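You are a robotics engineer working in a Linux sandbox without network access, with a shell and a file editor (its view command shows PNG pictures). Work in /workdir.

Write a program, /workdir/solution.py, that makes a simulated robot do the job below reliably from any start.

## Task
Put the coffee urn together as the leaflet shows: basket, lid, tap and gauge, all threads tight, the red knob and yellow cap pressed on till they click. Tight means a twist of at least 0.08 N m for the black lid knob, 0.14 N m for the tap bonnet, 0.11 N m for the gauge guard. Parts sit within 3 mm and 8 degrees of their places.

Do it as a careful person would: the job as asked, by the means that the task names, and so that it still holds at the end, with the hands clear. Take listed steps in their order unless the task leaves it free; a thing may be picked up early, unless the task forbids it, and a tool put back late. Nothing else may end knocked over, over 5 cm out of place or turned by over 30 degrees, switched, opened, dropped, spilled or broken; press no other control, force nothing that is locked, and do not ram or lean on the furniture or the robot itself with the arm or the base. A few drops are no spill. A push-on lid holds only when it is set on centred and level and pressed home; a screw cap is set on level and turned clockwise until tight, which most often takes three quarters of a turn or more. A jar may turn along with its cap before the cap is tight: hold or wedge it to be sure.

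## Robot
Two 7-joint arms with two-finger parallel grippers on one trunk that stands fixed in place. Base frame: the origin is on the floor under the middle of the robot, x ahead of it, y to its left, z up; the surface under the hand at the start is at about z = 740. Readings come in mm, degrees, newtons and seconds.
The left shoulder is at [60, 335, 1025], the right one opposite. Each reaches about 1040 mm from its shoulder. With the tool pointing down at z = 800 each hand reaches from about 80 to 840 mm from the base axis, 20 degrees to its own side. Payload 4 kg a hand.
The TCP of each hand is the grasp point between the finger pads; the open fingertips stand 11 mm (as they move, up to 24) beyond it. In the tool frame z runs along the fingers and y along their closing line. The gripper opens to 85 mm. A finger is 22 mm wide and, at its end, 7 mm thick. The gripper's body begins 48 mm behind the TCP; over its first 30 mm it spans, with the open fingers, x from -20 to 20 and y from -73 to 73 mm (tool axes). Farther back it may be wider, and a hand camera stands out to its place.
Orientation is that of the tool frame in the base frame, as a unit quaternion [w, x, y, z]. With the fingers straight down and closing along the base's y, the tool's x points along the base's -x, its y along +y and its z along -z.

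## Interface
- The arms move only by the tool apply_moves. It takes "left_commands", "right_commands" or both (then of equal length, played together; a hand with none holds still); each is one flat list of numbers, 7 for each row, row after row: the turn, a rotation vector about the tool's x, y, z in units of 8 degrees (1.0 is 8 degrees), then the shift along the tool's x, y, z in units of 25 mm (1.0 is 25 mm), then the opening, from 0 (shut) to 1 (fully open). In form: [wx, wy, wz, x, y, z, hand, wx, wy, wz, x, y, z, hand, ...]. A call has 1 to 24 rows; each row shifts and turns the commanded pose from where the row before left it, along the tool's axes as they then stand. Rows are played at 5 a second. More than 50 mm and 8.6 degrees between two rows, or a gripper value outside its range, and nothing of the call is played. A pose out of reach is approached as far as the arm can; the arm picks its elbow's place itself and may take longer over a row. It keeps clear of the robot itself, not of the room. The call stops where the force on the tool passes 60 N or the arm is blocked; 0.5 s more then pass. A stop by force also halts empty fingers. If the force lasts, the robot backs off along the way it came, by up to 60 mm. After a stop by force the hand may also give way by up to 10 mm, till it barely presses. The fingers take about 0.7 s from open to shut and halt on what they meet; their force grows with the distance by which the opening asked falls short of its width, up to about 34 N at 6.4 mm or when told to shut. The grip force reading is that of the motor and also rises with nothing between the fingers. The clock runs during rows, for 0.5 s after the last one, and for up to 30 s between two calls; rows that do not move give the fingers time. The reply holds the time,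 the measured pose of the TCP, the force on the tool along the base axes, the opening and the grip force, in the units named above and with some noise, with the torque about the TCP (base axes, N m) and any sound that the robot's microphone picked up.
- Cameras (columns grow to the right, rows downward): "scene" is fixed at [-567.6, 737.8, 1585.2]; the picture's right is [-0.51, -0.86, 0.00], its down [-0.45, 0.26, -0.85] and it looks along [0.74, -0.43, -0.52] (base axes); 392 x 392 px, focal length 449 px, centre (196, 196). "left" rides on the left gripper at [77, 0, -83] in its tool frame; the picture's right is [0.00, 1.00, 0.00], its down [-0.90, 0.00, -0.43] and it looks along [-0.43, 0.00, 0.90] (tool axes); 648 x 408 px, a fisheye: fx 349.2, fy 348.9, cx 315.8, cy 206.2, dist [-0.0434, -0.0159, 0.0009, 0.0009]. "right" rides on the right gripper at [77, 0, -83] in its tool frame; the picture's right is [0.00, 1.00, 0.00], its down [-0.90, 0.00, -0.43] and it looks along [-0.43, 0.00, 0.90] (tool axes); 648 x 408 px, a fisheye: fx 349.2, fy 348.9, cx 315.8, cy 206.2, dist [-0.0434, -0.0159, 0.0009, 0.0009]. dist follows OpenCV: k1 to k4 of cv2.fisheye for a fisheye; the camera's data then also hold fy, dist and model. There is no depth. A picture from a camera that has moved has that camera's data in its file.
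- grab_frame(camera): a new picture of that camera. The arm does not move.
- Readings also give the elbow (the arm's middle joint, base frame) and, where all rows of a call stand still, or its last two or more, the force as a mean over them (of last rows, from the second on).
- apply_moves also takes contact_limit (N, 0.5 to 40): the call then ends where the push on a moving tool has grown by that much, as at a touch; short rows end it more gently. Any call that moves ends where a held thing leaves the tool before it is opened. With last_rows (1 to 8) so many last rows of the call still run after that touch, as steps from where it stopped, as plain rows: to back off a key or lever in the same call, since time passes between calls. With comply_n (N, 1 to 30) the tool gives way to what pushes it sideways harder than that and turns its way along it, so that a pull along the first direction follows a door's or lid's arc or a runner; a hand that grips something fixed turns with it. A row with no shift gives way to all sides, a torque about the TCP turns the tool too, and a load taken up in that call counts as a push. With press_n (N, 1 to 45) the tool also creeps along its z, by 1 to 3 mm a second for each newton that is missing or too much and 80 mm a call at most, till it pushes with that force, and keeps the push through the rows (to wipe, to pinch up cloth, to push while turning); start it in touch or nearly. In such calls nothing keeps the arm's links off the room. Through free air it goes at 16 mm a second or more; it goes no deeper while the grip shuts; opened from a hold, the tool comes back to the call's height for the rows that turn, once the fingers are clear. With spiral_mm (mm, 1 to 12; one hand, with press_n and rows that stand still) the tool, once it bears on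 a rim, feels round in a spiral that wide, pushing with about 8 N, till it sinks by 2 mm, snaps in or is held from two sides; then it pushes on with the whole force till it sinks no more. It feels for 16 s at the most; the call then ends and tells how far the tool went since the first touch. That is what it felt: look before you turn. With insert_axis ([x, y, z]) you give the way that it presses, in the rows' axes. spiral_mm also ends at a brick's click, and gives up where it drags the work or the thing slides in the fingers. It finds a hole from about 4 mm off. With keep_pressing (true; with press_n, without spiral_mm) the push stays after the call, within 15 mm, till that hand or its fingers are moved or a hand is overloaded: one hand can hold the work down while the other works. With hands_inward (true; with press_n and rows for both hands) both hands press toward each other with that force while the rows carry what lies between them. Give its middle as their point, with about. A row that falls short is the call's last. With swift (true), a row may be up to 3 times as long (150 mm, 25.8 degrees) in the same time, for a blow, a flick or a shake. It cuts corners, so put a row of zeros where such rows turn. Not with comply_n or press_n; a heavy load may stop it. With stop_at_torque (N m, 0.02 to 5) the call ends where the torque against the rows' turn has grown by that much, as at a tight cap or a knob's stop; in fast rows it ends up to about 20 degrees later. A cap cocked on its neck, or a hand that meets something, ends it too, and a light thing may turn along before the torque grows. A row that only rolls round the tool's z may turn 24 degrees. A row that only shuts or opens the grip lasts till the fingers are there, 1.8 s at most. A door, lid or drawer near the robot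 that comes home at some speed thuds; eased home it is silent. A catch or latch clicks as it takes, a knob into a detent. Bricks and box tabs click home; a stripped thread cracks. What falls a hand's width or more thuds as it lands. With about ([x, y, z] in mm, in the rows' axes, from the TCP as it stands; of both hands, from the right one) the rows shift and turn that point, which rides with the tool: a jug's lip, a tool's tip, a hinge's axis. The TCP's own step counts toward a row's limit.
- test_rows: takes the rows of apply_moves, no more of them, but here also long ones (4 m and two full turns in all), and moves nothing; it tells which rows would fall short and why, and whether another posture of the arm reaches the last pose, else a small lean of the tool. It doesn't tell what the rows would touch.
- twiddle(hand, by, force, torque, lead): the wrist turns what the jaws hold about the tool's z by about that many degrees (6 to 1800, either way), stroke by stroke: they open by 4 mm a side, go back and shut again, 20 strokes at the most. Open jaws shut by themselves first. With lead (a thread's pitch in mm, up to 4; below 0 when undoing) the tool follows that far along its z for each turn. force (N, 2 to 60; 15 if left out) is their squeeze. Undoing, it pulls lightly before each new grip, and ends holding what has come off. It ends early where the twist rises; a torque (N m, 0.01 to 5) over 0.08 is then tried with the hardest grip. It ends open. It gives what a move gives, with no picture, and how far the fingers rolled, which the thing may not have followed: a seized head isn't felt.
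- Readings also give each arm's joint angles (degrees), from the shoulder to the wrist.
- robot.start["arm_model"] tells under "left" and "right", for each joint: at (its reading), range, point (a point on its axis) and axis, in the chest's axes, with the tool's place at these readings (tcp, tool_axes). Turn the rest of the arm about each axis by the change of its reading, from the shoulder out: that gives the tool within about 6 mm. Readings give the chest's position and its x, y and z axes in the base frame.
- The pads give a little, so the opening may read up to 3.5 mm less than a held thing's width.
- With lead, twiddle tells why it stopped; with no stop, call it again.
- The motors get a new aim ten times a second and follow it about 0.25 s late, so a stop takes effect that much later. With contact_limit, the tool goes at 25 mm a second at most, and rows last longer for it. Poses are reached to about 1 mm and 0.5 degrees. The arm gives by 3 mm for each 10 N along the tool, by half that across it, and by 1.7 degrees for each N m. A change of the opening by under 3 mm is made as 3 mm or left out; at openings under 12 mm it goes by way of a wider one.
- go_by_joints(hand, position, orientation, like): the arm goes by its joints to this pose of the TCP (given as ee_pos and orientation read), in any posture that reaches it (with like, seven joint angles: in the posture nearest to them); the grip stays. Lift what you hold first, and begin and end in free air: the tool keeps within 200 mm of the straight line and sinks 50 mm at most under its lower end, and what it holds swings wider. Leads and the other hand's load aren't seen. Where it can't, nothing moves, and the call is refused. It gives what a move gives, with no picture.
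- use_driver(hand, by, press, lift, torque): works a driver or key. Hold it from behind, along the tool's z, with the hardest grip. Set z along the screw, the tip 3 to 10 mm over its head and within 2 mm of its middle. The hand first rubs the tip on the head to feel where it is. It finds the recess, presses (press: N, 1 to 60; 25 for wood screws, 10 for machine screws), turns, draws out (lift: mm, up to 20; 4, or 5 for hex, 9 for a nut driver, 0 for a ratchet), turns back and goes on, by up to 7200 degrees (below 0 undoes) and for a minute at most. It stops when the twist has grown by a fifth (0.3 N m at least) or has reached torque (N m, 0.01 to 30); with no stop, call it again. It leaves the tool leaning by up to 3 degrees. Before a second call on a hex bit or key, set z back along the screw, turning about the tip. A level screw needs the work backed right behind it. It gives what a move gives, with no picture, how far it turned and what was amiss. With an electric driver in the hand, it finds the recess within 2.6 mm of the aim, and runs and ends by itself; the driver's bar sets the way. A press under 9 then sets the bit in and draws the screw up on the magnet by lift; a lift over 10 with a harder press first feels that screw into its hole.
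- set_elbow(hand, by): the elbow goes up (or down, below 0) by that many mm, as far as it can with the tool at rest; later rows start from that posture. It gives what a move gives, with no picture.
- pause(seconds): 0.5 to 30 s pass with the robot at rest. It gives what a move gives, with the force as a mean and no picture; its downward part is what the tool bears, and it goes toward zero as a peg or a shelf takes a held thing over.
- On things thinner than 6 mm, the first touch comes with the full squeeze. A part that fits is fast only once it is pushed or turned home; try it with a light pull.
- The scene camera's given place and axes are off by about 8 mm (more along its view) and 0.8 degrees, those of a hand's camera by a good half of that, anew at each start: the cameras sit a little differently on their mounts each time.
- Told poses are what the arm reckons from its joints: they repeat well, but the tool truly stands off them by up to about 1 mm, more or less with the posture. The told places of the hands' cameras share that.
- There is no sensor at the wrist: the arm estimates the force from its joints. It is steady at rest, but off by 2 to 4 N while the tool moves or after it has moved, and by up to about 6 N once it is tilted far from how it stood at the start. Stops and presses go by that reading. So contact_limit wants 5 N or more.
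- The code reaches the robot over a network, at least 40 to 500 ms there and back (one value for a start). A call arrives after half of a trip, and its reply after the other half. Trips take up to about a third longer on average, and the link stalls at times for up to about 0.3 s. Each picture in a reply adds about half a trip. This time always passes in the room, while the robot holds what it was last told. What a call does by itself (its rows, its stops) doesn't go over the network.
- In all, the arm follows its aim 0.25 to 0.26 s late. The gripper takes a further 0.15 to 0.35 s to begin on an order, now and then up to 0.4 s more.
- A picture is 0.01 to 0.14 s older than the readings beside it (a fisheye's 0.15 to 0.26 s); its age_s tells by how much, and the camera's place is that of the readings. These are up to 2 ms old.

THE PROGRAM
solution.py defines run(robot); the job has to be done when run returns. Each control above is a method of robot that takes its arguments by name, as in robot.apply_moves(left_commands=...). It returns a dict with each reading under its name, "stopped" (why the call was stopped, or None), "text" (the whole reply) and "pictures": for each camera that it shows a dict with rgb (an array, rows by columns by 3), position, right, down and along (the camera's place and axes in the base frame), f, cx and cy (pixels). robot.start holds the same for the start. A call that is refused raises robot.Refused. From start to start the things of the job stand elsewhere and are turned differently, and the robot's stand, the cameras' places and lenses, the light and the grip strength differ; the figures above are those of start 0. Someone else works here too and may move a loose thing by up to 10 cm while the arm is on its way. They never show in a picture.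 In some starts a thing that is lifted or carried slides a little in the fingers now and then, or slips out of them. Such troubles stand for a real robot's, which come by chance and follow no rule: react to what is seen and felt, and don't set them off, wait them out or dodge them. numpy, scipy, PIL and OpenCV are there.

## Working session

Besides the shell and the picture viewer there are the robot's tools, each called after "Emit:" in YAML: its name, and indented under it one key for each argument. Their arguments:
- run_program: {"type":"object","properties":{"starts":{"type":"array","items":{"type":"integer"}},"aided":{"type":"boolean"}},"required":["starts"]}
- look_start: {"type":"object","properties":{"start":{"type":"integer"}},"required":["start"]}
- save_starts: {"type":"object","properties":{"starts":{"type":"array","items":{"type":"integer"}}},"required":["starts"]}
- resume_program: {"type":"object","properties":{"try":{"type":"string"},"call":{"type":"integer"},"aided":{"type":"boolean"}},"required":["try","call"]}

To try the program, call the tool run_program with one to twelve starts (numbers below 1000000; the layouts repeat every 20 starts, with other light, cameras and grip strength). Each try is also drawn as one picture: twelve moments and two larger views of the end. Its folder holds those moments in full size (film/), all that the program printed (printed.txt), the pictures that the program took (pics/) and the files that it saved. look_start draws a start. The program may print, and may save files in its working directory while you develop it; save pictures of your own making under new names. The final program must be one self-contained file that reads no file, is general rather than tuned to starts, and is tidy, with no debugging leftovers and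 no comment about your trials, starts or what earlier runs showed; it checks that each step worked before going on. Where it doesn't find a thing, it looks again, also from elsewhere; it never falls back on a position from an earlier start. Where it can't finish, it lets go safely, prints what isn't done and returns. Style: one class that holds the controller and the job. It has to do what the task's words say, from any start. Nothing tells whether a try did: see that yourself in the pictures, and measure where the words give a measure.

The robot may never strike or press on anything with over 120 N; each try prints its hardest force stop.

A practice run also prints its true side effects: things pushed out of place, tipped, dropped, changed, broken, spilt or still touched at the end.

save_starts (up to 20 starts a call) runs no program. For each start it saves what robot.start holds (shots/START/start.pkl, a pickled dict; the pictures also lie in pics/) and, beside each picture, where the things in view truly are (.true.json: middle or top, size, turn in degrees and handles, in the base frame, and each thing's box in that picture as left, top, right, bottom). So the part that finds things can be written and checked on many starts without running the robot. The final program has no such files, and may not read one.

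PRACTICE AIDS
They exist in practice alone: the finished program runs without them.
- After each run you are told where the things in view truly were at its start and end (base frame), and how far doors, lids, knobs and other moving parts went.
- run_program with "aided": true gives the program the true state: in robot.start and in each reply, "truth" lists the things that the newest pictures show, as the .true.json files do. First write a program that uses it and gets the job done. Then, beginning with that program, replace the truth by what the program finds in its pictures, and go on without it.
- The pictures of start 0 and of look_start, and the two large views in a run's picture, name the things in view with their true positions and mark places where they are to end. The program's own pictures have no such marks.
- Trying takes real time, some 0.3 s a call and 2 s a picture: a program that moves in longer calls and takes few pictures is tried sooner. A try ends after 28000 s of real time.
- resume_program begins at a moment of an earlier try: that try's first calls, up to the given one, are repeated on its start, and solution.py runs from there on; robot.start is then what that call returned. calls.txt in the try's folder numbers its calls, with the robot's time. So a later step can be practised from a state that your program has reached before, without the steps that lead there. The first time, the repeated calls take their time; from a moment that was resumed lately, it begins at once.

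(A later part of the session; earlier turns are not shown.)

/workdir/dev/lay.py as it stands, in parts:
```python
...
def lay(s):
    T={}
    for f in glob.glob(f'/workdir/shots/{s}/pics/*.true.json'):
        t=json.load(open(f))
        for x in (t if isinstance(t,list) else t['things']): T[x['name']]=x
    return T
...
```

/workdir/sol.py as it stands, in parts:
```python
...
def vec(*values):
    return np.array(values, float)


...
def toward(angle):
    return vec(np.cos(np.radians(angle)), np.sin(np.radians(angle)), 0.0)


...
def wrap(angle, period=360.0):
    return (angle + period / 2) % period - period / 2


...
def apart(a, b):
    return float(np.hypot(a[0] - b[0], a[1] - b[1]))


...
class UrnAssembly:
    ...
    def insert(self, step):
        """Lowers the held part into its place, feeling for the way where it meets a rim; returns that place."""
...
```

```bash
cd /workdir && cat dev/lay.py dev/bench.py dev/data.py dev/off.py; python3 - <<'E'
import sys; sys.path.insert(0,'dev')
from lay import lay
import numpy as np
t=lay(3)
for k,v in t.items(): print(k,v)
E
```

```text
from off import *
def lay(s):
    T={}
    for f in glob.glob(f'/workdir/shots/{s}/pics/*.true.json'):
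        t=json.load(open(f))
        for x in (t if isinstance(t,list) else t['things']): T[x['name']]=x
    return T
if __name__=='__main__':
  for s in range(20):
    T=lay(s); c=lambda n: '%4d,%4d'%tuple(T[n]['centre'][:2]) if n in T else '    -    '
    u=T['coffee urn body']; a=vec(*u['centre'])-35*toward(u['yaw']-90)
    g=T.get('gauge guard'); 
    print('%2d urn %3d,%4d tap %4d'%(s,a[0],a[1],wrap(u['yaw']-90)),'cup',c('seat cup'),'bask',c('coffee basket'),'pump',c('pump tube'),'lid',c('urn lid'),'filt',c('mesh filter'),'knob',c('black lid knob'),'seal',c('gauge seal'),'ns',c('narrow tap spring'),'guard',c('gauge guard'),g and (int(g['yaw']),g['tilt'],int(g['foot_top_z'][0])))
  e=lambda h,p,hd,pt=0: UrnAssembly.ease(UrnAssembly,h,p,facing(hd,pt)) if 0 else (lambda s,b,r:min(726-s,s-275,2*(112-b),2*(b-12),150-abs(r)))(*UrnAssembly.posture(h,p,facing(hd,pt)))
  for x,y in[(470,110),(505,110),(470,-100),(505,-100)]:
    U=vec(x,y,0)
    for d in(150,-20,-35):
        t=U+133*toward(d); g=U+116*toward(d-47)
        print(x,y,d,'tap',[int(e('right',t+UP*z,d+k)) for z in(860,960) for k in(-45,45)],'gauge',[int(e('right',g+UP*z,d-47+k)) for z in(850,1095) for k in(-30,30)],'top',int(e('right',U+UP*1040,30)),int(e('left',U+UP*1110,-30)))
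from data import *
class R: start={h+k:v for h in HANDS for k,v in(('_ee_pos',[0,0,0]),('_orientation',[1,0,0,0]))}
def fmt(p,r,c):
    return ' '.join('%.2f%s%s'%(s,'' if a[2]>.9 else 'L%d'%bearing(a) if a[2]>-.9 else 'D','*%.1f'%apart(middle_of(p,f,a),c) if apart(middle_of(p,f,a),c)<12 else '') for s,f,a in r[:3])
def one(a):
    s,V,K=next(sets([a])); j=UrnAssembly(R); h='right'; O=[v for v in V if 'over_right' in v.path][-4:]; out=s+' '; t0=time.time(); hard=''
    for p in PARTS[h]:
        r=search(O,p,j.ground(h,p),p in OFTEN_LYING,4); c=vec(*K[p.name]['centre']) if p.name in K else np.zeros(3)
        if r and r[0][0]>FAINT: j.loose[p]=r[0][1:]
        if p in (GUARD,NARROW_SPRING,GLASS,WIDE_SPRING): hard+=' | '+p.name[:7]+' '+fmt(p,r,c)
        else: out+='%s %.2f%s/%.2f '%(p.name.split()[-1][:4],r[0][0],'' if apart(middle_of(p,*r[0][1:]),c)<4 else '!',r[1][0] if len(r)>1 else 0)
    out+='%.0fs\n   '%(time.time()-t0)+hard+'\n    close'
    for p in (GLASS,GUARD,NARROW_SPRING):
        for v in V:
            if 'close_'+p.name.replace(' ','_') in v.path and p.name in K:
                c=vec(*K[p.name]['centre']); g,n=j.ground(h,p),near(c,140)
                out+=' | '+p.name[:7]+' '+fmt(p,search([v],p,lambda x:g(x)&n(x),p in OFTEN_LYING,5),c)
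    return out
if __name__=='__main__':
    from multiprocessing import Pool
    cv2.setNumThreads(1)
    for o in Pool(2).map(one,sys.argv[1:] or ['024_start29']+[os.path.basename(d) for d in sorted(glob.glob('/workdir/runs/026_*'))],1): print(o)
from off import *
import pickle
def T(views):
    K={}
    for v in views:
        for t in v.meta['truth'] or []: K[t['name']]=t
    return K
def sets(names=None):
    for d in names or ['024_start29']+[os.path.basename(d) for d in sorted(glob.glob('/workdir/runs/026_*'))]:
        V=runviews(d); yield d[-2:],V,T(V)
def parts2(view, shape, foot, axis, blur=0.7):
    points, tangents, skin = appearance(shape, foot, axis, view.eye)[:3]
    pixels, normals = in_picture(view, foot + points, tangents)
    skin = project(view, foot + skin)
    seen, skin_seen = at_pixels(view.free, pixels), at_pixels(view.free, skin)
    f=(sample(edge_map(view, blur), pixels) * normals).sum(1)[seen]
    return f.mean(), balanced(f, normals[seen]), sample(colour_map(view, shape.colour), skin)[skin_seen].mean()
import sys, json, glob, os, time
sys.path.insert(0,'/workdir')
from sol import *
import sol
np.set_printoptions(precision=2,suppress=True,linewidth=170)
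FIX1={'right':vec(1.95,-6.28,-7.2,.32,-.12,.14),'left':vec(-4.65,2.94,9.06,.24,.22,.34)}
def load(path,hand=None,fix=None):
    if not path.startswith('/'):
        r,n=path.split('/'); path=glob.glob(f'/workdir/runs/{r}_start*')[0]+'/'+n
    p=json.load(open(path+'.json')); p['rgb']=cv2.imread(path+'.png')[:,:,::-1].copy()
    hand=hand or p.get('hand'); m=fix if fix is not None else (vec(*p['fix']) if any(p.get('fix',[0])) else FIX1[hand] if '_start1/' in path else np.zeros(6))
    C=np.column_stack([p[k] for k in('right','down','along')]); P=p.get('P'); P=vec(*P) if P is not None else vec(*p['position'])-C@CAMERA_AXES.T@CAMERA_PLACE
    v=view_of(p,P,p.get('w',85),m); v.rgb=p['rgb']; v.meta=p; v.path=path
    return v
def over(v,items,size=440,pad=10,text=None,dots=True):
    """items: (shape, foot, axis[, colour])"""
    P=[(project(v,it[1]+edges_of(it[0],it[1],it[2],v.eye)[0]),it[3] if len(it)>3 else (255,0,255)) for it in items]
    a=np.concatenate([p for p,_ in P]); a=np.clip(a,[-20,-20],[668,428]); m=(a.max(0)+a.min(0))/2; half=(a.max(0)-a.min(0)).max()/2+pad; sc=size/2/half
    M=np.array([[-sc,0,sc*m[0]+size/2],[0,-sc,sc*m[1]+size/2]])
    im=cv2.warpAffine(v.rgb,M,(size,size),flags=cv2.INTER_CUBIC)
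    if dots:
        for p,c in P:
            for q in p@M[:,:2].T+M[:,2]: cv2.circle(im,(int(q[0]*16),int(q[1]*16)),16,c,-1,cv2.LINE_AA,4)
    cv2.putText(im,text or items[0][0].name,(3,14),0,.45,(255,255,0),1,cv2.LINE_AA)
    return im
def sheet(ims,cols,out='/workdir/tmp/a.png'):
    h=max(i.shape[0] for i in ims);w=max(i.shape[1] for i in ims); W=np.zeros((h*((len(ims)+cols-1)//cols),w*cols,3),np.uint8)
    for k,i in enumerate(ims): W[k//cols*h:k//cols*h+i.shape[0],k%cols*w:k%cols*w+i.shape[1]]=i
    cv2.imwrite(out,W[:,:,::-1])
def runviews(run,pat='*',fix=True):
    d=glob.glob(f'/workdir/runs/{run}_start*')[0] if '_' not in run else '/workdir/runs/'+run
    M={}
    for f in sorted(glob.glob(d+'/[0-9]*.json')):
        p=json.load(open(f))
        if any(p['fix']): M[p['hand']]=vec(*p['fix'])
    out=[]
    for f in sorted(glob.glob(d+f'/{pat}.json')):
        out.append(load(f[:-5],fix=M.get(json.load(open(f))['hand'],np.zeros(6)) if fix else np.zeros(6)))
    return out
def rect(v,z,x0,x1,y0,y1,s=2):
    X,Y=np.meshgrid(np.arange(x1,x0,-1/s),np.arange(y1,y0,-1/s),indexing='ij')
    p=project(v,np.stack([X,Y,z+0*X],-1)).astype(np.float32)
    return cv2.remap(v.rgb,p,None,cv2.INTER_LINEAR)
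coffee urn body {'name': 'coffee urn body', 'centre': [580.0, 12.0, 847.0], 'size': [217.0, 227.0, 215.0], 'yaw': -8.0, 'tilt': 0, 'foot_top_z': [740.0, 955.0], 'box': [106, 85, 347, 387]}
pump tube {'name': 'pump tube', 'centre': [690.0, 227.0, 827.0], 'size': [50.0, 50.0, 165.0], 'yaw': -91.0, 'tilt': 0, 'foot_top_z': [745.0, 910.0], 'box': [392, 240, 441, 323]}
wide basket spring {'name': 'wide basket spring', 'centre': [575.0, -191.0, 756.0], 'size': [19.0, 19.0, 22.0], 'yaw': -90.0, 'tilt': 0, 'foot_top_z': [745.0, 767.0], 'box': [73, 170, 93, 190]}
coffee basket {'name': 'coffee basket', 'centre': [510.0, 254.0, 769.0], 'size': [120.0, 120.0, 48.0], 'yaw': -91.0, 'tilt': 0, 'foot_top_z': [745.0, 793.0], 'box': [396, 54, 524, 184]}
mesh filter {'name': 'mesh filter', 'centre': [507.0, 398.0, 756.0], 'size': [108.0, 108.0, 22.0], 'yaw': -91.0, 'tilt': 0, 'foot_top_z': [745.0, 767.0], 'box': [511, 72, 586, 169]}
water spreader {'name': 'water spreader', 'centre': [665.0, -226.0, 753.0], 'size': [122.0, 122.0, 16.0], 'yaw': -90.0, 'tilt': 0, 'foot_top_z': [745.0, 761.0], 'box': [55, 197, 114, 274]}
urn lid {'name': 'urn lid', 'centre': [669.0, 370.0, 766.0], 'size': [156.0, 156.0, 43.0], 'yaw': -91.0, 'tilt': 0, 'foot_top_z': [745.0, 788.0], 'box': [462, 187, 558, 294]}
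seat cup {'name': 'seat cup', 'centre': [465.0, -191.0, 754.0], 'size': [19.0, 19.0, 18.0], 'yaw': -90.0, 'tilt': 0, 'foot_top_z': [745.0, 763.0], 'box': [60, 85, 81, 106]}
tap stem {'name': 'tap stem', 'centre': [465.0, -256.0, 776.0], 'size': [18.0, 18.0, 62.0], 'yaw': -90.0, 'tilt': 0, 'foot_top_z': [745.0, 807.0], 'box': [13, 96, 44, 119]}
narrow tap spring {'name': 'narrow tap spring', 'centre': [572.0, -478.0, 750.0], 'size': [14.0, 14.0, 20.0], 'yaw': 162.0, 'tilt': 0, 'foot_top_z': [740.0, 760.0], 'box': [-20, 179, -11, 191]}
gauge seal {'name': 'gauge seal', 'centre': [500.0, -396.0, 749.0], 'size': [15.0, 15.0, 9.0], 'yaw': 59.0, 'tilt': 0, 'foot_top_z': [745.0, 754.0], 'box': [-8, 134, 1, 147]}
gauge tube {'name': 'gauge tube', 'centre': [690.0, -331.0, 807.0], 'size': [14.0, 14.0, 124.0], 'yaw': -90.0, 'tilt': 0, 'foot_top_z': [745.0, 869.0], 'box': [-1, 246, 48, 306]}
black lid knob {'name': 'black lid knob', 'centre': [693.0, -476.0, 754.0], 'size': [34.0, 34.0, 28.0], 'yaw': -39.0, 'tilt': 0, 'foot_top_z': [740.0, 768.0], 'box': [-6, 236, 10, 258]}
tap bonnet {'name': 'tap bonnet', 'centre': [540.0, -251.0, 756.0], 'size': [36.0, 36.0, 23.0], 'yaw': -90.0, 'tilt': 0, 'foot_top_z': [745.0, 768.0], 'box': [35, 140, 63, 174]}
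red tap knob {'name': 'red tap knob', 'centre': [535.0, -316.0, 760.0], 'size': [22.0, 22.0, 31.0], 'yaw': -90.0, 'tilt': 0, 'foot_top_z': [745.0, 776.0], 'box': [11, 150, 31, 170]}
gauge guard {'name': 'gauge guard', 'centre': [690.0, -391.0, 810.0], 'size': [30.0, 30.0, 131.0], 'yaw': -90.0, 'tilt': 0, 'foot_top_z': [745.0, 876.0], 'box': [-21, 232, 40, 310]}
```

View /workdir/start0/pics/000_scene.png

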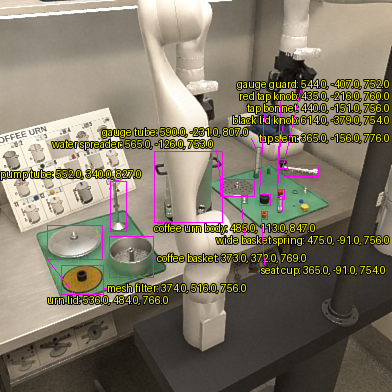

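```bash
cd /workdir && cat > dev/t10.py <<'E'
from lay import *
for s in range(20):
    T=lay(s); u=T['coffee urn body']; a=vec(*u['centre'])-35*toward(u['yaw']-90); side=wrap(u['yaw']-90)
    goal=vec(497,np.clip(a[1],-60,110),0); turn=wrap(-30-side); n=int(np.ceil(abs(turn)/92+1e-6)); best=(999,'')
    for k in range(n):
        for t in np.linspace(0,1,20):
            c=a+(goal-a)*(t if k==0 else 1); sd=side+turn*(k+t)/n
            balls=[(c,78,740),(c+133*toward(sd),14,775),(c+116*toward(sd-47),12,790)]
            for nme,x in T.items():
                if nme=='coffee urn body': continue
                for b,r,z in balls:
                    if x['foot_top_z'][1]>z:
                        d=apart(b,x['centre'])-r-max(x['size'][:2])/2
                        if d<best[0]: best=(round(d),nme,r)
    print(s,a[:2].round(),round(side),'turn',round(turn),best,'cup',T.get('seat cup',{}).get('centre'),'basket',T.get('coffee basket',{}).get('centre'))
E
PYTHONPATH=dev python3 dev/t10.py
```

```text
Traceback (most recent call last):
  File "/workdir/dev/t10.py", line 1, in <module>
    from lay import *
  File "/workdir/dev/lay.py", line 1, in <module>
    from off import *
  File "/workdir/dev/off.py", line 3, in <module>
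    from sol import *
  File "/workdir/sol.py", line 9, in <module>
    import cv2
ModuleNotFoundError: No module named 'cv2'
```

Emit:
run_program:
  starts: [40,43,46,49,50,55]
  aided: true

```text
start 40: the program ran to its end; ended at 922 s after 469 calls; force stops 0; side effects: none; picture: runs/027_start40/film.png
truly, at the start (base frame, mm): coffee urn body middle [485.0, 113.0, 847.0], turned -103.0 degrees; pump tube middle [552.0, 340.0, 827.0], turned -92.0 degrees; wide basket spring middle [475.0, -91.0, 756.0], turned -90.0 degrees; coffee basket middle [373.0, 372.0, 769.0], turned -92.0 degrees; mesh filter middle [374.0, 516.0, 756.0], turned -92.0 degrees; water spreader middle [565.0, -126.0, 753.0], turned -90.0 degrees; urn lid middle [536.0, 484.0, 766.0], turned -92.0 degrees; seat cup middle [365.0, -91.0, 754.0], turned -90.0 degrees; tap stem middle [365.0, -156.0, 776.0], turned -90.0 degrees; narrow tap spring middle [419.0, -320.0, 755.0], turned -80.0 degrees; gauge seal middle [374.0, -261.0, 749.0], turned 39.0 degrees; gauge tube middle [590.0, -231.0, 807.0], turned -90.0 degrees; black lid knob middle [614.0, -379.0, 754.0], turned -124.0 degrees; tap bonnet middle [440.0, -151.0, 756.0], turned -90.0 degrees; red tap knob middle [435.0, -216.0, 760.0], turned -90.0 degrees; gauge guard middle [544.0, -407.0, 752.0], turned -57.0 degrees
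truly, at the end (base frame, mm): coffee urn body middle [529.0, 91.0, 847.0], turned 58.0 degrees; urn lid middle [499.0, 108.0, 967.0], turned -119.0 degrees; seat cup middle [614.0, 39.0, 821.0], turned -103.0 degrees; tap stem middle [614.0, 39.0, 849.0], turned -121.0 degrees; narrow tap spring middle [614.0, 38.0, 843.0], turned -17.0 degrees; gauge seal middle [522.0, -4.0, 816.0], turned -47.0 degrees; gauge tube middle [522.0, -5.0, 883.0], turned -168.0 degrees; black lid knob middle [499.0, 108.0, 994.0], turned -85.0 degrees; tap bonnet middle [614.0, 39.0, 847.0], turned -149.0 degrees; red tap knob middle [614.0, 39.0, 883.0], turned -121.0 degrees; gauge guard middle [544.0, -407.0, 752.0], turned -58.0 degrees; gauge cap middle [331.0, -235.0, 754.0], turned -105.0 degrees; urn tap tray middle [475.0, -191.0, 755.0], turned -90.0 degrees; blue t-shirt middle [828.0, -456.0, 789.0], its own corners (two of the hem, then the upper outer ends) [[946.0, -460.0, 747.0], [803.0, -471.0, 746.0], [944.0, -392.0, 746.0], [901.0, -520.0, 746.0]], the middle of its top edge [691.0, -434.0, 749.0], 12% lying open; laundry basket middle [825.0, -454.0, 780.0], turned -90.0 degrees; urn lid tray middle [466.0, 437.0, 746.0], turned -92.0 degrees

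start 43: the program ran to its end; ended at 1079 s after 484 calls; force stops 0; side effects: none; picture: runs/027_start43/film.png
truly, at the start (base frame, mm): coffee urn body middle [580.0, 12.0, 847.0], turned -8.0 degrees; pump tube middle [690.0, 227.0, 827.0], turned -91.0 degrees; wide basket spring middle [575.0, -191.0, 756.0], turned -90.0 degrees; coffee basket middle [510.0, 254.0, 769.0], turned -91.0 degrees; mesh filter middle [507.0, 398.0, 756.0], turned -91.0 degrees; water spreader middle [665.0, -226.0, 753.0], turned -90.0 degrees; urn lid middle [669.0, 370.0, 766.0], turned -91.0 degrees; seat cup middle [465.0, -191.0, 754.0], turned -90.0 degrees; tap stem middle [465.0, -256.0, 776.0], turned -90.0 degrees; narrow tap spring middle [572.0, -478.0, 750.0], turned 162.0 degrees; gauge seal middle [500.0, -396.0, 749.0], turned 59.0 degrees; gauge tube middle [690.0, -331.0, 807.0], turned -90.0 degrees; black lid knob middle [693.0, -476.0, 754.0], turned -39.0 degrees; tap bonnet middle [540.0, -251.0, 756.0], turned -90.0 degrees; red tap knob middle [535.0, -316.0, 760.0], turned -90.0 degrees; gauge guard middle [690.0, -391.0, 810.0], turned -90.0 degrees
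truly, at the end (base frame, mm): coffee urn body middle [526.0, 28.0, 847.0], turned 59.0 degrees; urn lid middle [495.0, 46.0, 967.0], turned -124.0 degrees; seat cup middle [612.0, -22.0, 821.0], turned -98.0 degrees; tap stem middle [612.0, -22.0, 849.0], turned -119.0 degrees; narrow tap spring middle [612.0, -22.0, 843.0], turned 128.0 degrees; gauge seal middle [521.0, -68.0, 816.0], turned -10.0 degrees; gauge tube middle [522.0, -67.0, 883.0], turned -124.0 degrees; black lid knob middle [495.0, 46.0, 992.0], turned 101.0 degrees; tap bonnet middle [612.0, -22.0, 847.0], turned -145.0 degrees; red tap knob middle [612.0, -22.0, 883.0], turned -119.0 degrees; gauge guard middle [521.0, -68.0, 887.0], turned -167.0 degrees; gauge cap middle [521.0, -68.0, 956.0], turned -5.0 degrees; urn tap tray middle [575.0, -291.0, 755.0], turned -90.0 degrees; urn lid tray middle [601.0, 321.0, 746.0], turned -91.0 degrees

start 46: the program ran to its end; ended at 792 s after 406 calls; force stops 0; side effects: none; picture: runs/027_start46/film.png
truly, at the start (base frame, mm): coffee urn body middle [455.0, -24.0, 847.0], turned -90.0 degrees; pump tube middle [541.0, 173.0, 827.0], turned -97.0 degrees; wide basket spring middle [425.0, -241.0, 756.0], turned -90.0 degrees; coffee basket middle [365.0, 221.0, 769.0], turned -97.0 degrees; mesh filter middle [379.0, 364.0, 756.0], turned -97.0 degrees; water spreader middle [515.0, -276.0, 753.0], turned -90.0 degrees; urn lid middle [537.0, 318.0, 766.0], turned -97.0 degrees; seat cup middle [315.0, -241.0, 754.0], turned -90.0 degrees; tap stem middle [315.0, -306.0, 776.0], turned -90.0 degrees; narrow tap spring middle [237.0, -474.0, 746.0], turned -89.0 degrees; gauge seal middle [402.0, -517.0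, 744.0], turned 31.0 degrees; gauge tube middle [540.0, -381.0, 807.0], turned -90.0 degrees; black lid knob middle [498.0, -416.0, 759.0], turned -17.0 degrees; tap bonnet middle [390.0, -301.0, 756.0], turned -90.0 degrees; red tap knob middle [385.0, -366.0, 760.0], turned -90.0 degrees; gauge guard middle [520.0, -534.0, 753.0], turned -148.0 degrees
truly, at the end (base frame, mm): coffee urn body middle [526.0, -38.0, 847.0], turned 59.0 degrees; urn lid middle [497.0, -19.0, 967.0], turned -157.0 degrees; seat cup middle [612.0, -89.0, 821.0], turned -103.0 degrees; tap stem middle [612.0, -90.0, 849.0], turned -91.0 degrees; narrow tap spring middle [544.0, -246.0, 751.0], turned -150.0 degrees; gauge seal middle [402.0, -517.0, 744.0], turned 31.0 degrees; gauge tube middle [540.0, -381.0, 807.0], turned -90.0 degrees; black lid knob middle [497.0, -19.0, 991.0], turned 3.0 degrees; tap bonnet middle [390.0, -301.0, 756.0], turned -90.0 degrees; red tap knob middle [385.0, -366.0, 760.0], turned -90.0 degrees; gauge guard middle [520.0, -534.0, 753.0], turned -148.0 degrees; gauge cap middle [362.0, -469.0, 754.0], turned -136.0 degrees; coffee urn leaflet middle [874.0, 236.0, 873.0], turned -67.0 degrees; urn lid tray middle [463.0, 277.0, 746.0], turned -97.0 degrees

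start 49: the program ran to its end; ended at 964 s after 504 calls; force stops 0; side effects: none; picture: runs/027_start49/film.png
truly, at the start (base frame, mm): coffee urn body middle [475.0, -41.0, 847.0], turned -77.0 degrees; pump tube middle [617.0, 181.0, 827.0], turned -89.0 degrees; wide basket spring middle [525.0, -241.0, 756.0], turned -90.0 degrees; coffee basket middle [436.0, 204.0, 769.0], turned -89.0 degrees; mesh filter middle [429.0, 348.0, 756.0], turned -89.0 degrees; water spreader middle [615.0, -276.0, 753.0], turned -90.0 degrees; urn lid middle [592.0, 324.0, 766.0], turned -89.0 degrees; seat cup middle [415.0, -241.0, 754.0], turned -90.0 degrees; tap stem middle [415.0, -306.0, 776.0], turned -90.0 degrees; narrow tap spring middle [391.0, -517.0, 750.0], turned -1.0 degrees; gauge seal middle [398.0, -388.0, 749.0], turned -61.0 degrees; gauge tube middle [640.0, -381.0, 807.0], turned -90.0 degrees; black lid knob middle [676.0, -532.0, 754.0], turned -26.0 degrees; tap bonnet middle [490.0, -301.0, 756.0], turned -90.0 degrees; red tap knob middle [485.0, -366.0, 760.0], turned -90.0 degrees; gauge guard middle [615.0, -418.0, 760.0], turned 46.0 degrees
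truly, at the end (base frame, mm): coffee urn body middle [528.0, -50.0, 847.0], turned 61.0 degrees; urn lid middle [496.0, -33.0, 967.0], turned 117.0 degrees; seat cup middle [614.0, -99.0, 821.0], turned -102.0 degrees; tap stem middle [615.0, -99.0, 849.0], turned -132.0 degrees; narrow tap spring middle [614.0, -99.0, 843.0], turned -31.0 degrees; gauge seal middle [524.0, -146.0, 816.0], turned -143.0 degrees; gauge tube middle [640.0, -381.0, 807.0], turned -90.0 degrees; black lid knob middle [496.0, -33.0, 991.0], turned -104.0 degrees; tap bonnet middle [614.0, -99.0, 847.0], turned -142.0 degrees; red tap knob middle [615.0, -99.0, 883.0], turned -117.0 degrees; gauge guard middle [615.0, -418.0, 760.0], turned 45.0 degrees; gauge cap middle [463.0, -523.0, 750.0], turned -26.0 degrees; urn tap tray middle [525.0, -341.0, 755.0], turned -90.0 degrees; blue t-shirt middle [878.0, -606.0, 789.0], its own corners (two of the hem, then the upper outer ends) [[996.0, -610.0, 747.0], [853.0, -621.0, 746.0], [994.0, -542.0, 746.0], [952.0, -670.0, 746.0]], the middle of its top edge [741.0, -584.0, 749.0], 12% lying open; laundry basket middle [875.0, -604.0, 780.0], turned -90.0 degrees; urn lid tray middle [525.0, 273.0, 746.0], turned -89.0 degrees

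start 50: the program ran to its end; ended at 709 s after 420 calls; force stops 0; side effects: cu stem is still touched; picture: runs/027_start50/film.png
truly, at the start (base frame, mm): coffee urn body middle [649.0, -45.0, 847.0], turned -77.0 degrees; pump tube middle [698.0, 166.0, 827.0], turned -97.0 degrees; wide basket spring middle [625.0, -241.0, 756.0], turned -90.0 degrees; coffee basket middle [522.0, 213.0, 769.0], turned -97.0 degrees; mesh filter middle [535.0, 357.0, 756.0], turned -97.0 degrees; water spreader middle [715.0, -276.0, 753.0], turned -90.0 degrees; urn lid middle [693.0, 311.0, 766.0], turned -97.0 degrees; seat cup middle [515.0, -241.0, 754.0], turned -90.0 degrees; tap stem middle [515.0, -306.0, 776.0], turned -90.0 degrees; narrow tap spring middle [492.0, -529.0, 750.0], turned 53.0 degrees; gauge seal middle [526.0, -403.0, 749.0], turned -117.0 degrees; gauge tube middle [740.0, -381.0, 807.0], turned -90.0 degrees; black lid knob middle [675.0, -471.0, 759.0], turned 24.0 degrees; tap bonnet middle [590.0, -301.0, 756.0], turned -90.0 degrees; red tap knob middle [585.0, -366.0, 760.0], turned -90.0 degrees; gauge guard middle [771.0, -425.0, 810.0], turned -133.0 degrees
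truly, at the end (base frame, mm): coffee urn body middle [529.0, -50.0, 847.0], turned 61.0 degrees; pump tube middle [497.0, -34.0, 1030.0], turned -142.0 degrees; wide basket spring middle [625.0, -241.0, 756.0], turned -90.0 degrees; coffee basket middle [522.0, 213.0, 769.0], turned -97.0 degrees; mesh filter middle [535.0, 357.0, 756.0], turned -97.0 degrees; water spreader middle [715.0, -276.0, 753.0], turned -90.0 degrees; urn lid middle [693.0, 311.0, 766.0], turned -97.0 degrees; seat cup middle [515.0, -241.0, 754.0], turned -90.0 degrees; tap stem middle [515.0, -306.0, 776.0], turned -90.0 degrees; narrow tap spring middle [492.0, -529.0, 750.0], turned 53.0 degrees; gauge seal middle [526.0, -403.0, 749.0], turned -117.0 degrees; gauge tube middle [740.0, -381.0, 807.0], turned -90.0 degrees; black lid knob middle [675.0, -471.0, 759.0], turned 24.0 degrees; tap bonnet middle [590.0, -301.0, 756.0], turned -90.0 degrees; red tap knob middle [585.0, -366.0, 760.0], turned -90.0 degrees; gauge guard middle [771.0, -425.0, 810.0], turned -133.0 degrees

start 55: the program ran to its end; ended at 942 s after 438 calls; force stops 0; side effects: none; picture: runs/027_start55/film.png
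truly, at the start (base frame, mm): coffee urn body middle [639.0, 9.0, 847.0], turned -179.0 degrees; pump tube middle [713.0, 210.0, 827.0], turned -95.0 degrees; wide basket spring middle [625.0, -191.0, 756.0], turned -90.0 degrees; coffee basket middle [536.0, 252.0, 769.0], turned -95.0 degrees; mesh filter middle [545.0, 395.0, 756.0], turned -95.0 degrees; water spreader middle [715.0, -226.0, 753.0], turned -90.0 degrees; urn lid middle [705.0, 354.0, 766.0], turned -95.0 degrees; seat cup middle [515.0, -191.0, 754.0], turned -90.0 degrees; tap stem middle [515.0, -256.0, 776.0], turned -90.0 degrees; narrow tap spring middle [557.0, -459.0, 746.0], turned -179.0 degrees; gauge seal middle [622.0, -494.0, 744.0], turned 73.0 degrees; gauge tube middle [740.0, -331.0, 807.0], turned -90.0 degrees; black lid knob middle [673.0, -346.0, 759.0], turned 23.0 degrees; tap bonnet middle [590.0, -251.0, 756.0], turned -90.0 degrees; red tap knob middle [585.0, -316.0, 760.0], turned -90.0 degrees; gauge guard middle [770.0, -406.0, 810.0], turned -157.0 degrees
truly, at the end (base frame, mm): coffee urn body middle [521.0, -47.0, 847.0], turned 60.0 degrees; urn lid middle [491.0, -30.0, 967.0], turned -135.0 degrees; seat cup middle [607.0, -98.0, 821.0], turned -30.0 degrees; tap stem middle [608.0, -98.0, 849.0], turned -120.0 degrees; narrow tap spring middle [706.0, -196.0, 751.0], turned -30.0 degrees; gauge seal middle [622.0, -494.0, 744.0], turned 73.0 degrees; gauge tube middle [740.0, -331.0, 807.0], turned -90.0 degrees; black lid knob middle [491.0, -30.0, 991.0], turned 0.0 degrees; tap bonnet middle [590.0, -251.0, 756.0], turned -90.0 degrees; red tap knob middle [585.0, -316.0, 760.0], turned -90.0 degrees; gauge guard middle [770.0, -406.0, 810.0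], turned -157.0 degrees; gauge cap middle [563.0, -384.0, 754.0], turned -169.0 degrees; urn tap tray middle [625.0, -291.0, 755.0], turned -90.0 degrees; urn lid tray middle [632.0, 311.0, 746.0], turned -95.0 degrees
```

```bash
cd /workdir; for d in runs/027_*; do echo "#### $d"; grep -E 'TRUE|MISS|again|UNFIN|END|click|tight' $d/printed.txt | cut -c1-170; done
```

```text
#### runs/027_start40
   TRUE MOVED coffee urn body [485. 113. 847.] -> [488.0, 75.0, 847.0] tilt 0 z[740.0, 955.0] t 146.8
   TRUE MOVED coffee urn body [488.  75. 847.] -> [529.0, 91.0, 847.0] tilt 0 z[740.0, 955.0] t 186.1
   tight (34.9609222613626, True)
   TRUE INHAND seat cup [-1.68 -0.29  0.56] tilt 1 t 523.4
   tight (np.float64(1079.7277917579866), True)
   click True
gauge guard: the right arm was stopped on its way (stopped in row 7 (right hand): the arm was blocked (upper arm on something outside); the commanded pose is now the meas
gauge guard: the right arm was stopped on its way (stopped in row 9 (right hand): the arm was blocked (upper arm on something outside); the commanded pose is now the meas
gauge guard: the right arm was stopped on its way (stopped in row 11 (right hand): the arm was blocked (upper arm on something outside); the commanded pose is now the mea
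gauge guard: something is in the fingers' way at the gauge guard; trying again
gauge guard: something is in the fingers' way at the gauge guard; trying again
gauge guard: something is in the fingers' way at the gauge guard; trying again
gauge guard: something is in the fingers' way at the gauge guard; trying again
UNFINISHED the gauge guard could not be fitted
END t 921.5 fitted 14
#### runs/027_start43
   TRUE MOVED coffee urn body [580.  12. 847.] -> [525.0, 29.0, 847.0] tilt 0 z[740.0, 955.0] t 157.4
   tight (650.5322419102464, True)
   tight (np.float64(1077.5607581327204), True)
   click True
   TRUE INHAND gauge guard [-1.93 -0.59  0.29] tilt 0 t 919.5
   tight (1144.719168237246, True)
   click True
END t 1078.9 fitted 16
#### runs/027_start46
   TRUE MOVED coffee urn body [455. -24. 847.] -> [485.0, -54.0, 847.0] tilt 0 z[740.0, 955.0] t 140.5
   TRUE MOVED coffee urn body [485. -54. 847.] -> [526.0, -38.0, 847.0] tilt 0 z[740.0, 955.0] t 177.5
   TRUE INHAND coffee basket [ 1.64 -0.17  0.24] tilt 0 t 323.4
   TRUE MOVED urn lid [537. 318. 766.] -> [472.0, 317.0, 766.0] tilt 0 z[745.0, 788.0] t 403.3
urn lid: the urn lid is no longer where it was seen; trying again
   TRUE INHAND urn lid [ 1.61 -0.35 -0.42] tilt 0 t 421.6
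   tight (1093.6974786911067, True)
   TRUE INHAND tap stem [-0.11  0.36  0.03] tilt 3 t 589.0
   TRUE INHAND narrow tap spring [ 0.4  -0.36  0.88] tilt 122 t 647.7
   SURVEY MISS narrow tap spring [312, 477, 392, 401]
narrow tap spring: the narrow tap spring is no longer where it was seen; trying again
narrow tap spring: the narrow tap spring is no longer where it was seen; trying again
narrow tap spring: the narrow tap spring is no longer where it was seen; trying again
narrow tap spring: the narrow tap spring is not between the fingers; trying again
narrow tap spring: the narrow tap spring is no longer where it was seen; trying again
narrow tap spring: the narrow tap spring is no longer where it was seen; trying again
narrow tap spring: the narrow tap spring is no longer where it was seen; trying again
UNFINISHED the narrow tap spring could not be fitted
END t 791.5 fitted 9
#### runs/027_start49
   TRUE MOVED coffee urn body [475. -41. 847.] -> [492.0, -68.0, 847.0] tilt 0 z[740.0, 955.0] t 147.2
   TRUE MOVED coffee urn body [492. -68. 847.] -> [526.0, -50.0, 847.0] tilt 0 z[740.0, 955.0] t 183.8
   SURVEY MISS gauge guard [307, 377, 300, 326]
water spreader: the water spreader is not between the fingers; trying again
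   TRUE MOVED water spreader [ 615. -276.  753.] -> [586.0, -282.0, 753.0] tilt 0 z[745.0, 761.0] t 398.6
water spreader: the right arm was stopped on its way (stopped in row 5 (right hand): the held thing left the tool; the commanded pose is now the measured one); trying aga
   TRUE INHAND urn lid [-0.37 -0.11 -0.41] tilt 4 t 483.1
   tight (1106.8766670707153, True)
   tight (np.float64(1381.5612394406023), True)
   click True
gauge tube: the gauge tube is no longer where it was seen; trying again
gauge tube: the gauge tube is no longer where it was seen; trying again
gauge tube: the gauge tube is no longer where it was seen; trying again
gauge tube: the gauge tube is no longer where it was seen; trying again
gauge tube: the gauge tube is no longer where it was seen; trying again
gauge tube: the gauge tube is no longer where it was seen; trying again
gauge tube: the gauge tube is no longer where it was seen; trying again
UNFINISHED the gauge tube could not be fitted
END t 964.3 fitted 13
#### runs/027_start50
   TRUE MOVED coffee urn body [649. -45. 847.] -> [496.0, -70.0, 847.0] tilt 0 z[740.0, 955.0] t 142.9
   TRUE MOVED coffee urn body [496. -70. 847.] -> [529.0, -50.0, 847.0] tilt 0 z[740.0, 955.0] t 176.0
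   TRUE INHAND pump tube [ 1.56  0.27 17.71] tilt 2 t 259.7
   TRUE INHAND pump tube [ 1.55  0.09 23.16] tilt 1 t 289.0
pump tube: the pump tube does not go into its place; trying again
   TRUE INHAND pump tube [-0.56  0.13 21.87] tilt 0 t 323.9
   TRUE INHAND pump tube [ 0.55  0.17 21.73] tilt 0 t 353.9
pump tube: the pump tube does not go into its place; trying again
   TRUE INHAND pump tube [-0.72  0.22 21.34] tilt 1 t 388.7
   TRUE INHAND pump tube [-0.46  0.34 20.64] tilt 1 t 417.9
pump tube: the pump tube does not go into its place; trying again
   TRUE INHAND pump tube [-1.05  0.18 19.7 ] tilt 1 t 452.6
   TRUE INHAND pump tube [-0.13  0.48 19.89] tilt 0 t 481.5
pump tube: the pump tube does not go into its place; trying again
   TRUE INHAND pump tube [-0.86 -0.22 19.6 ] tilt 1 t 516.8
   TRUE INHAND pump tube [ 1.4   0.2  18.84] tilt 1 t 546.1
pump tube: the pump tube does not go into its place; trying again
   TRUE INHAND pump tube [ 0.53 -0.08 18.18] tilt 1 t 581.7
   TRUE INHAND pump tube [ 0.86  0.22 23.07] tilt 1 t 611.0
pump tube: the pump tube does not go into its place; trying again
   TRUE INHAND pump tube [-1.03  0.43 22.69] tilt 2 t 646.4
   TRUE INHAND pump tube [-0.11  0.25 27.78] tilt 1 t 675.5
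pump tube: the pump tube does not go into its place; trying again
UNFINISHED the pump tube could not be fitted
END t 708.6 fitted 0
#### runs/027_start55
   TRUE MOVED coffee urn body [639.   9. 847.] -> [525.0, -15.0, 847.0] tilt 0 z[740.0, 955.0] t 143.0
   TRUE MOVED coffee urn body [525. -15. 847.] -> [521.0, -47.0, 847.0] tilt 0 z[740.0, 955.0] t 177.2
   TRUE INHAND coffee basket [ 1.06  0.09 -4.52] tilt 0 t 336.9
   tight (1078.0281887115864, True)
   TRUE INHAND narrow tap spring [-0.89  0.35  1.18] tilt 78 t 624.5
   SURVEY MISS narrow tap spring [309, 370, 7, 334]
narrow tap spring: the narrow tap spring is no longer where it was seen; trying again
narrow tap spring: the narrow tap spring is no longer where it was seen; trying again
   SURVEY MISS narrow tap spring [383, 8, 325, 335]
   SURVEY MISS narrow tap spring [471, 513, 383, 313]
UNFINISHED the narrow tap spring is not to be found
END t 941.2 fitted 9
```

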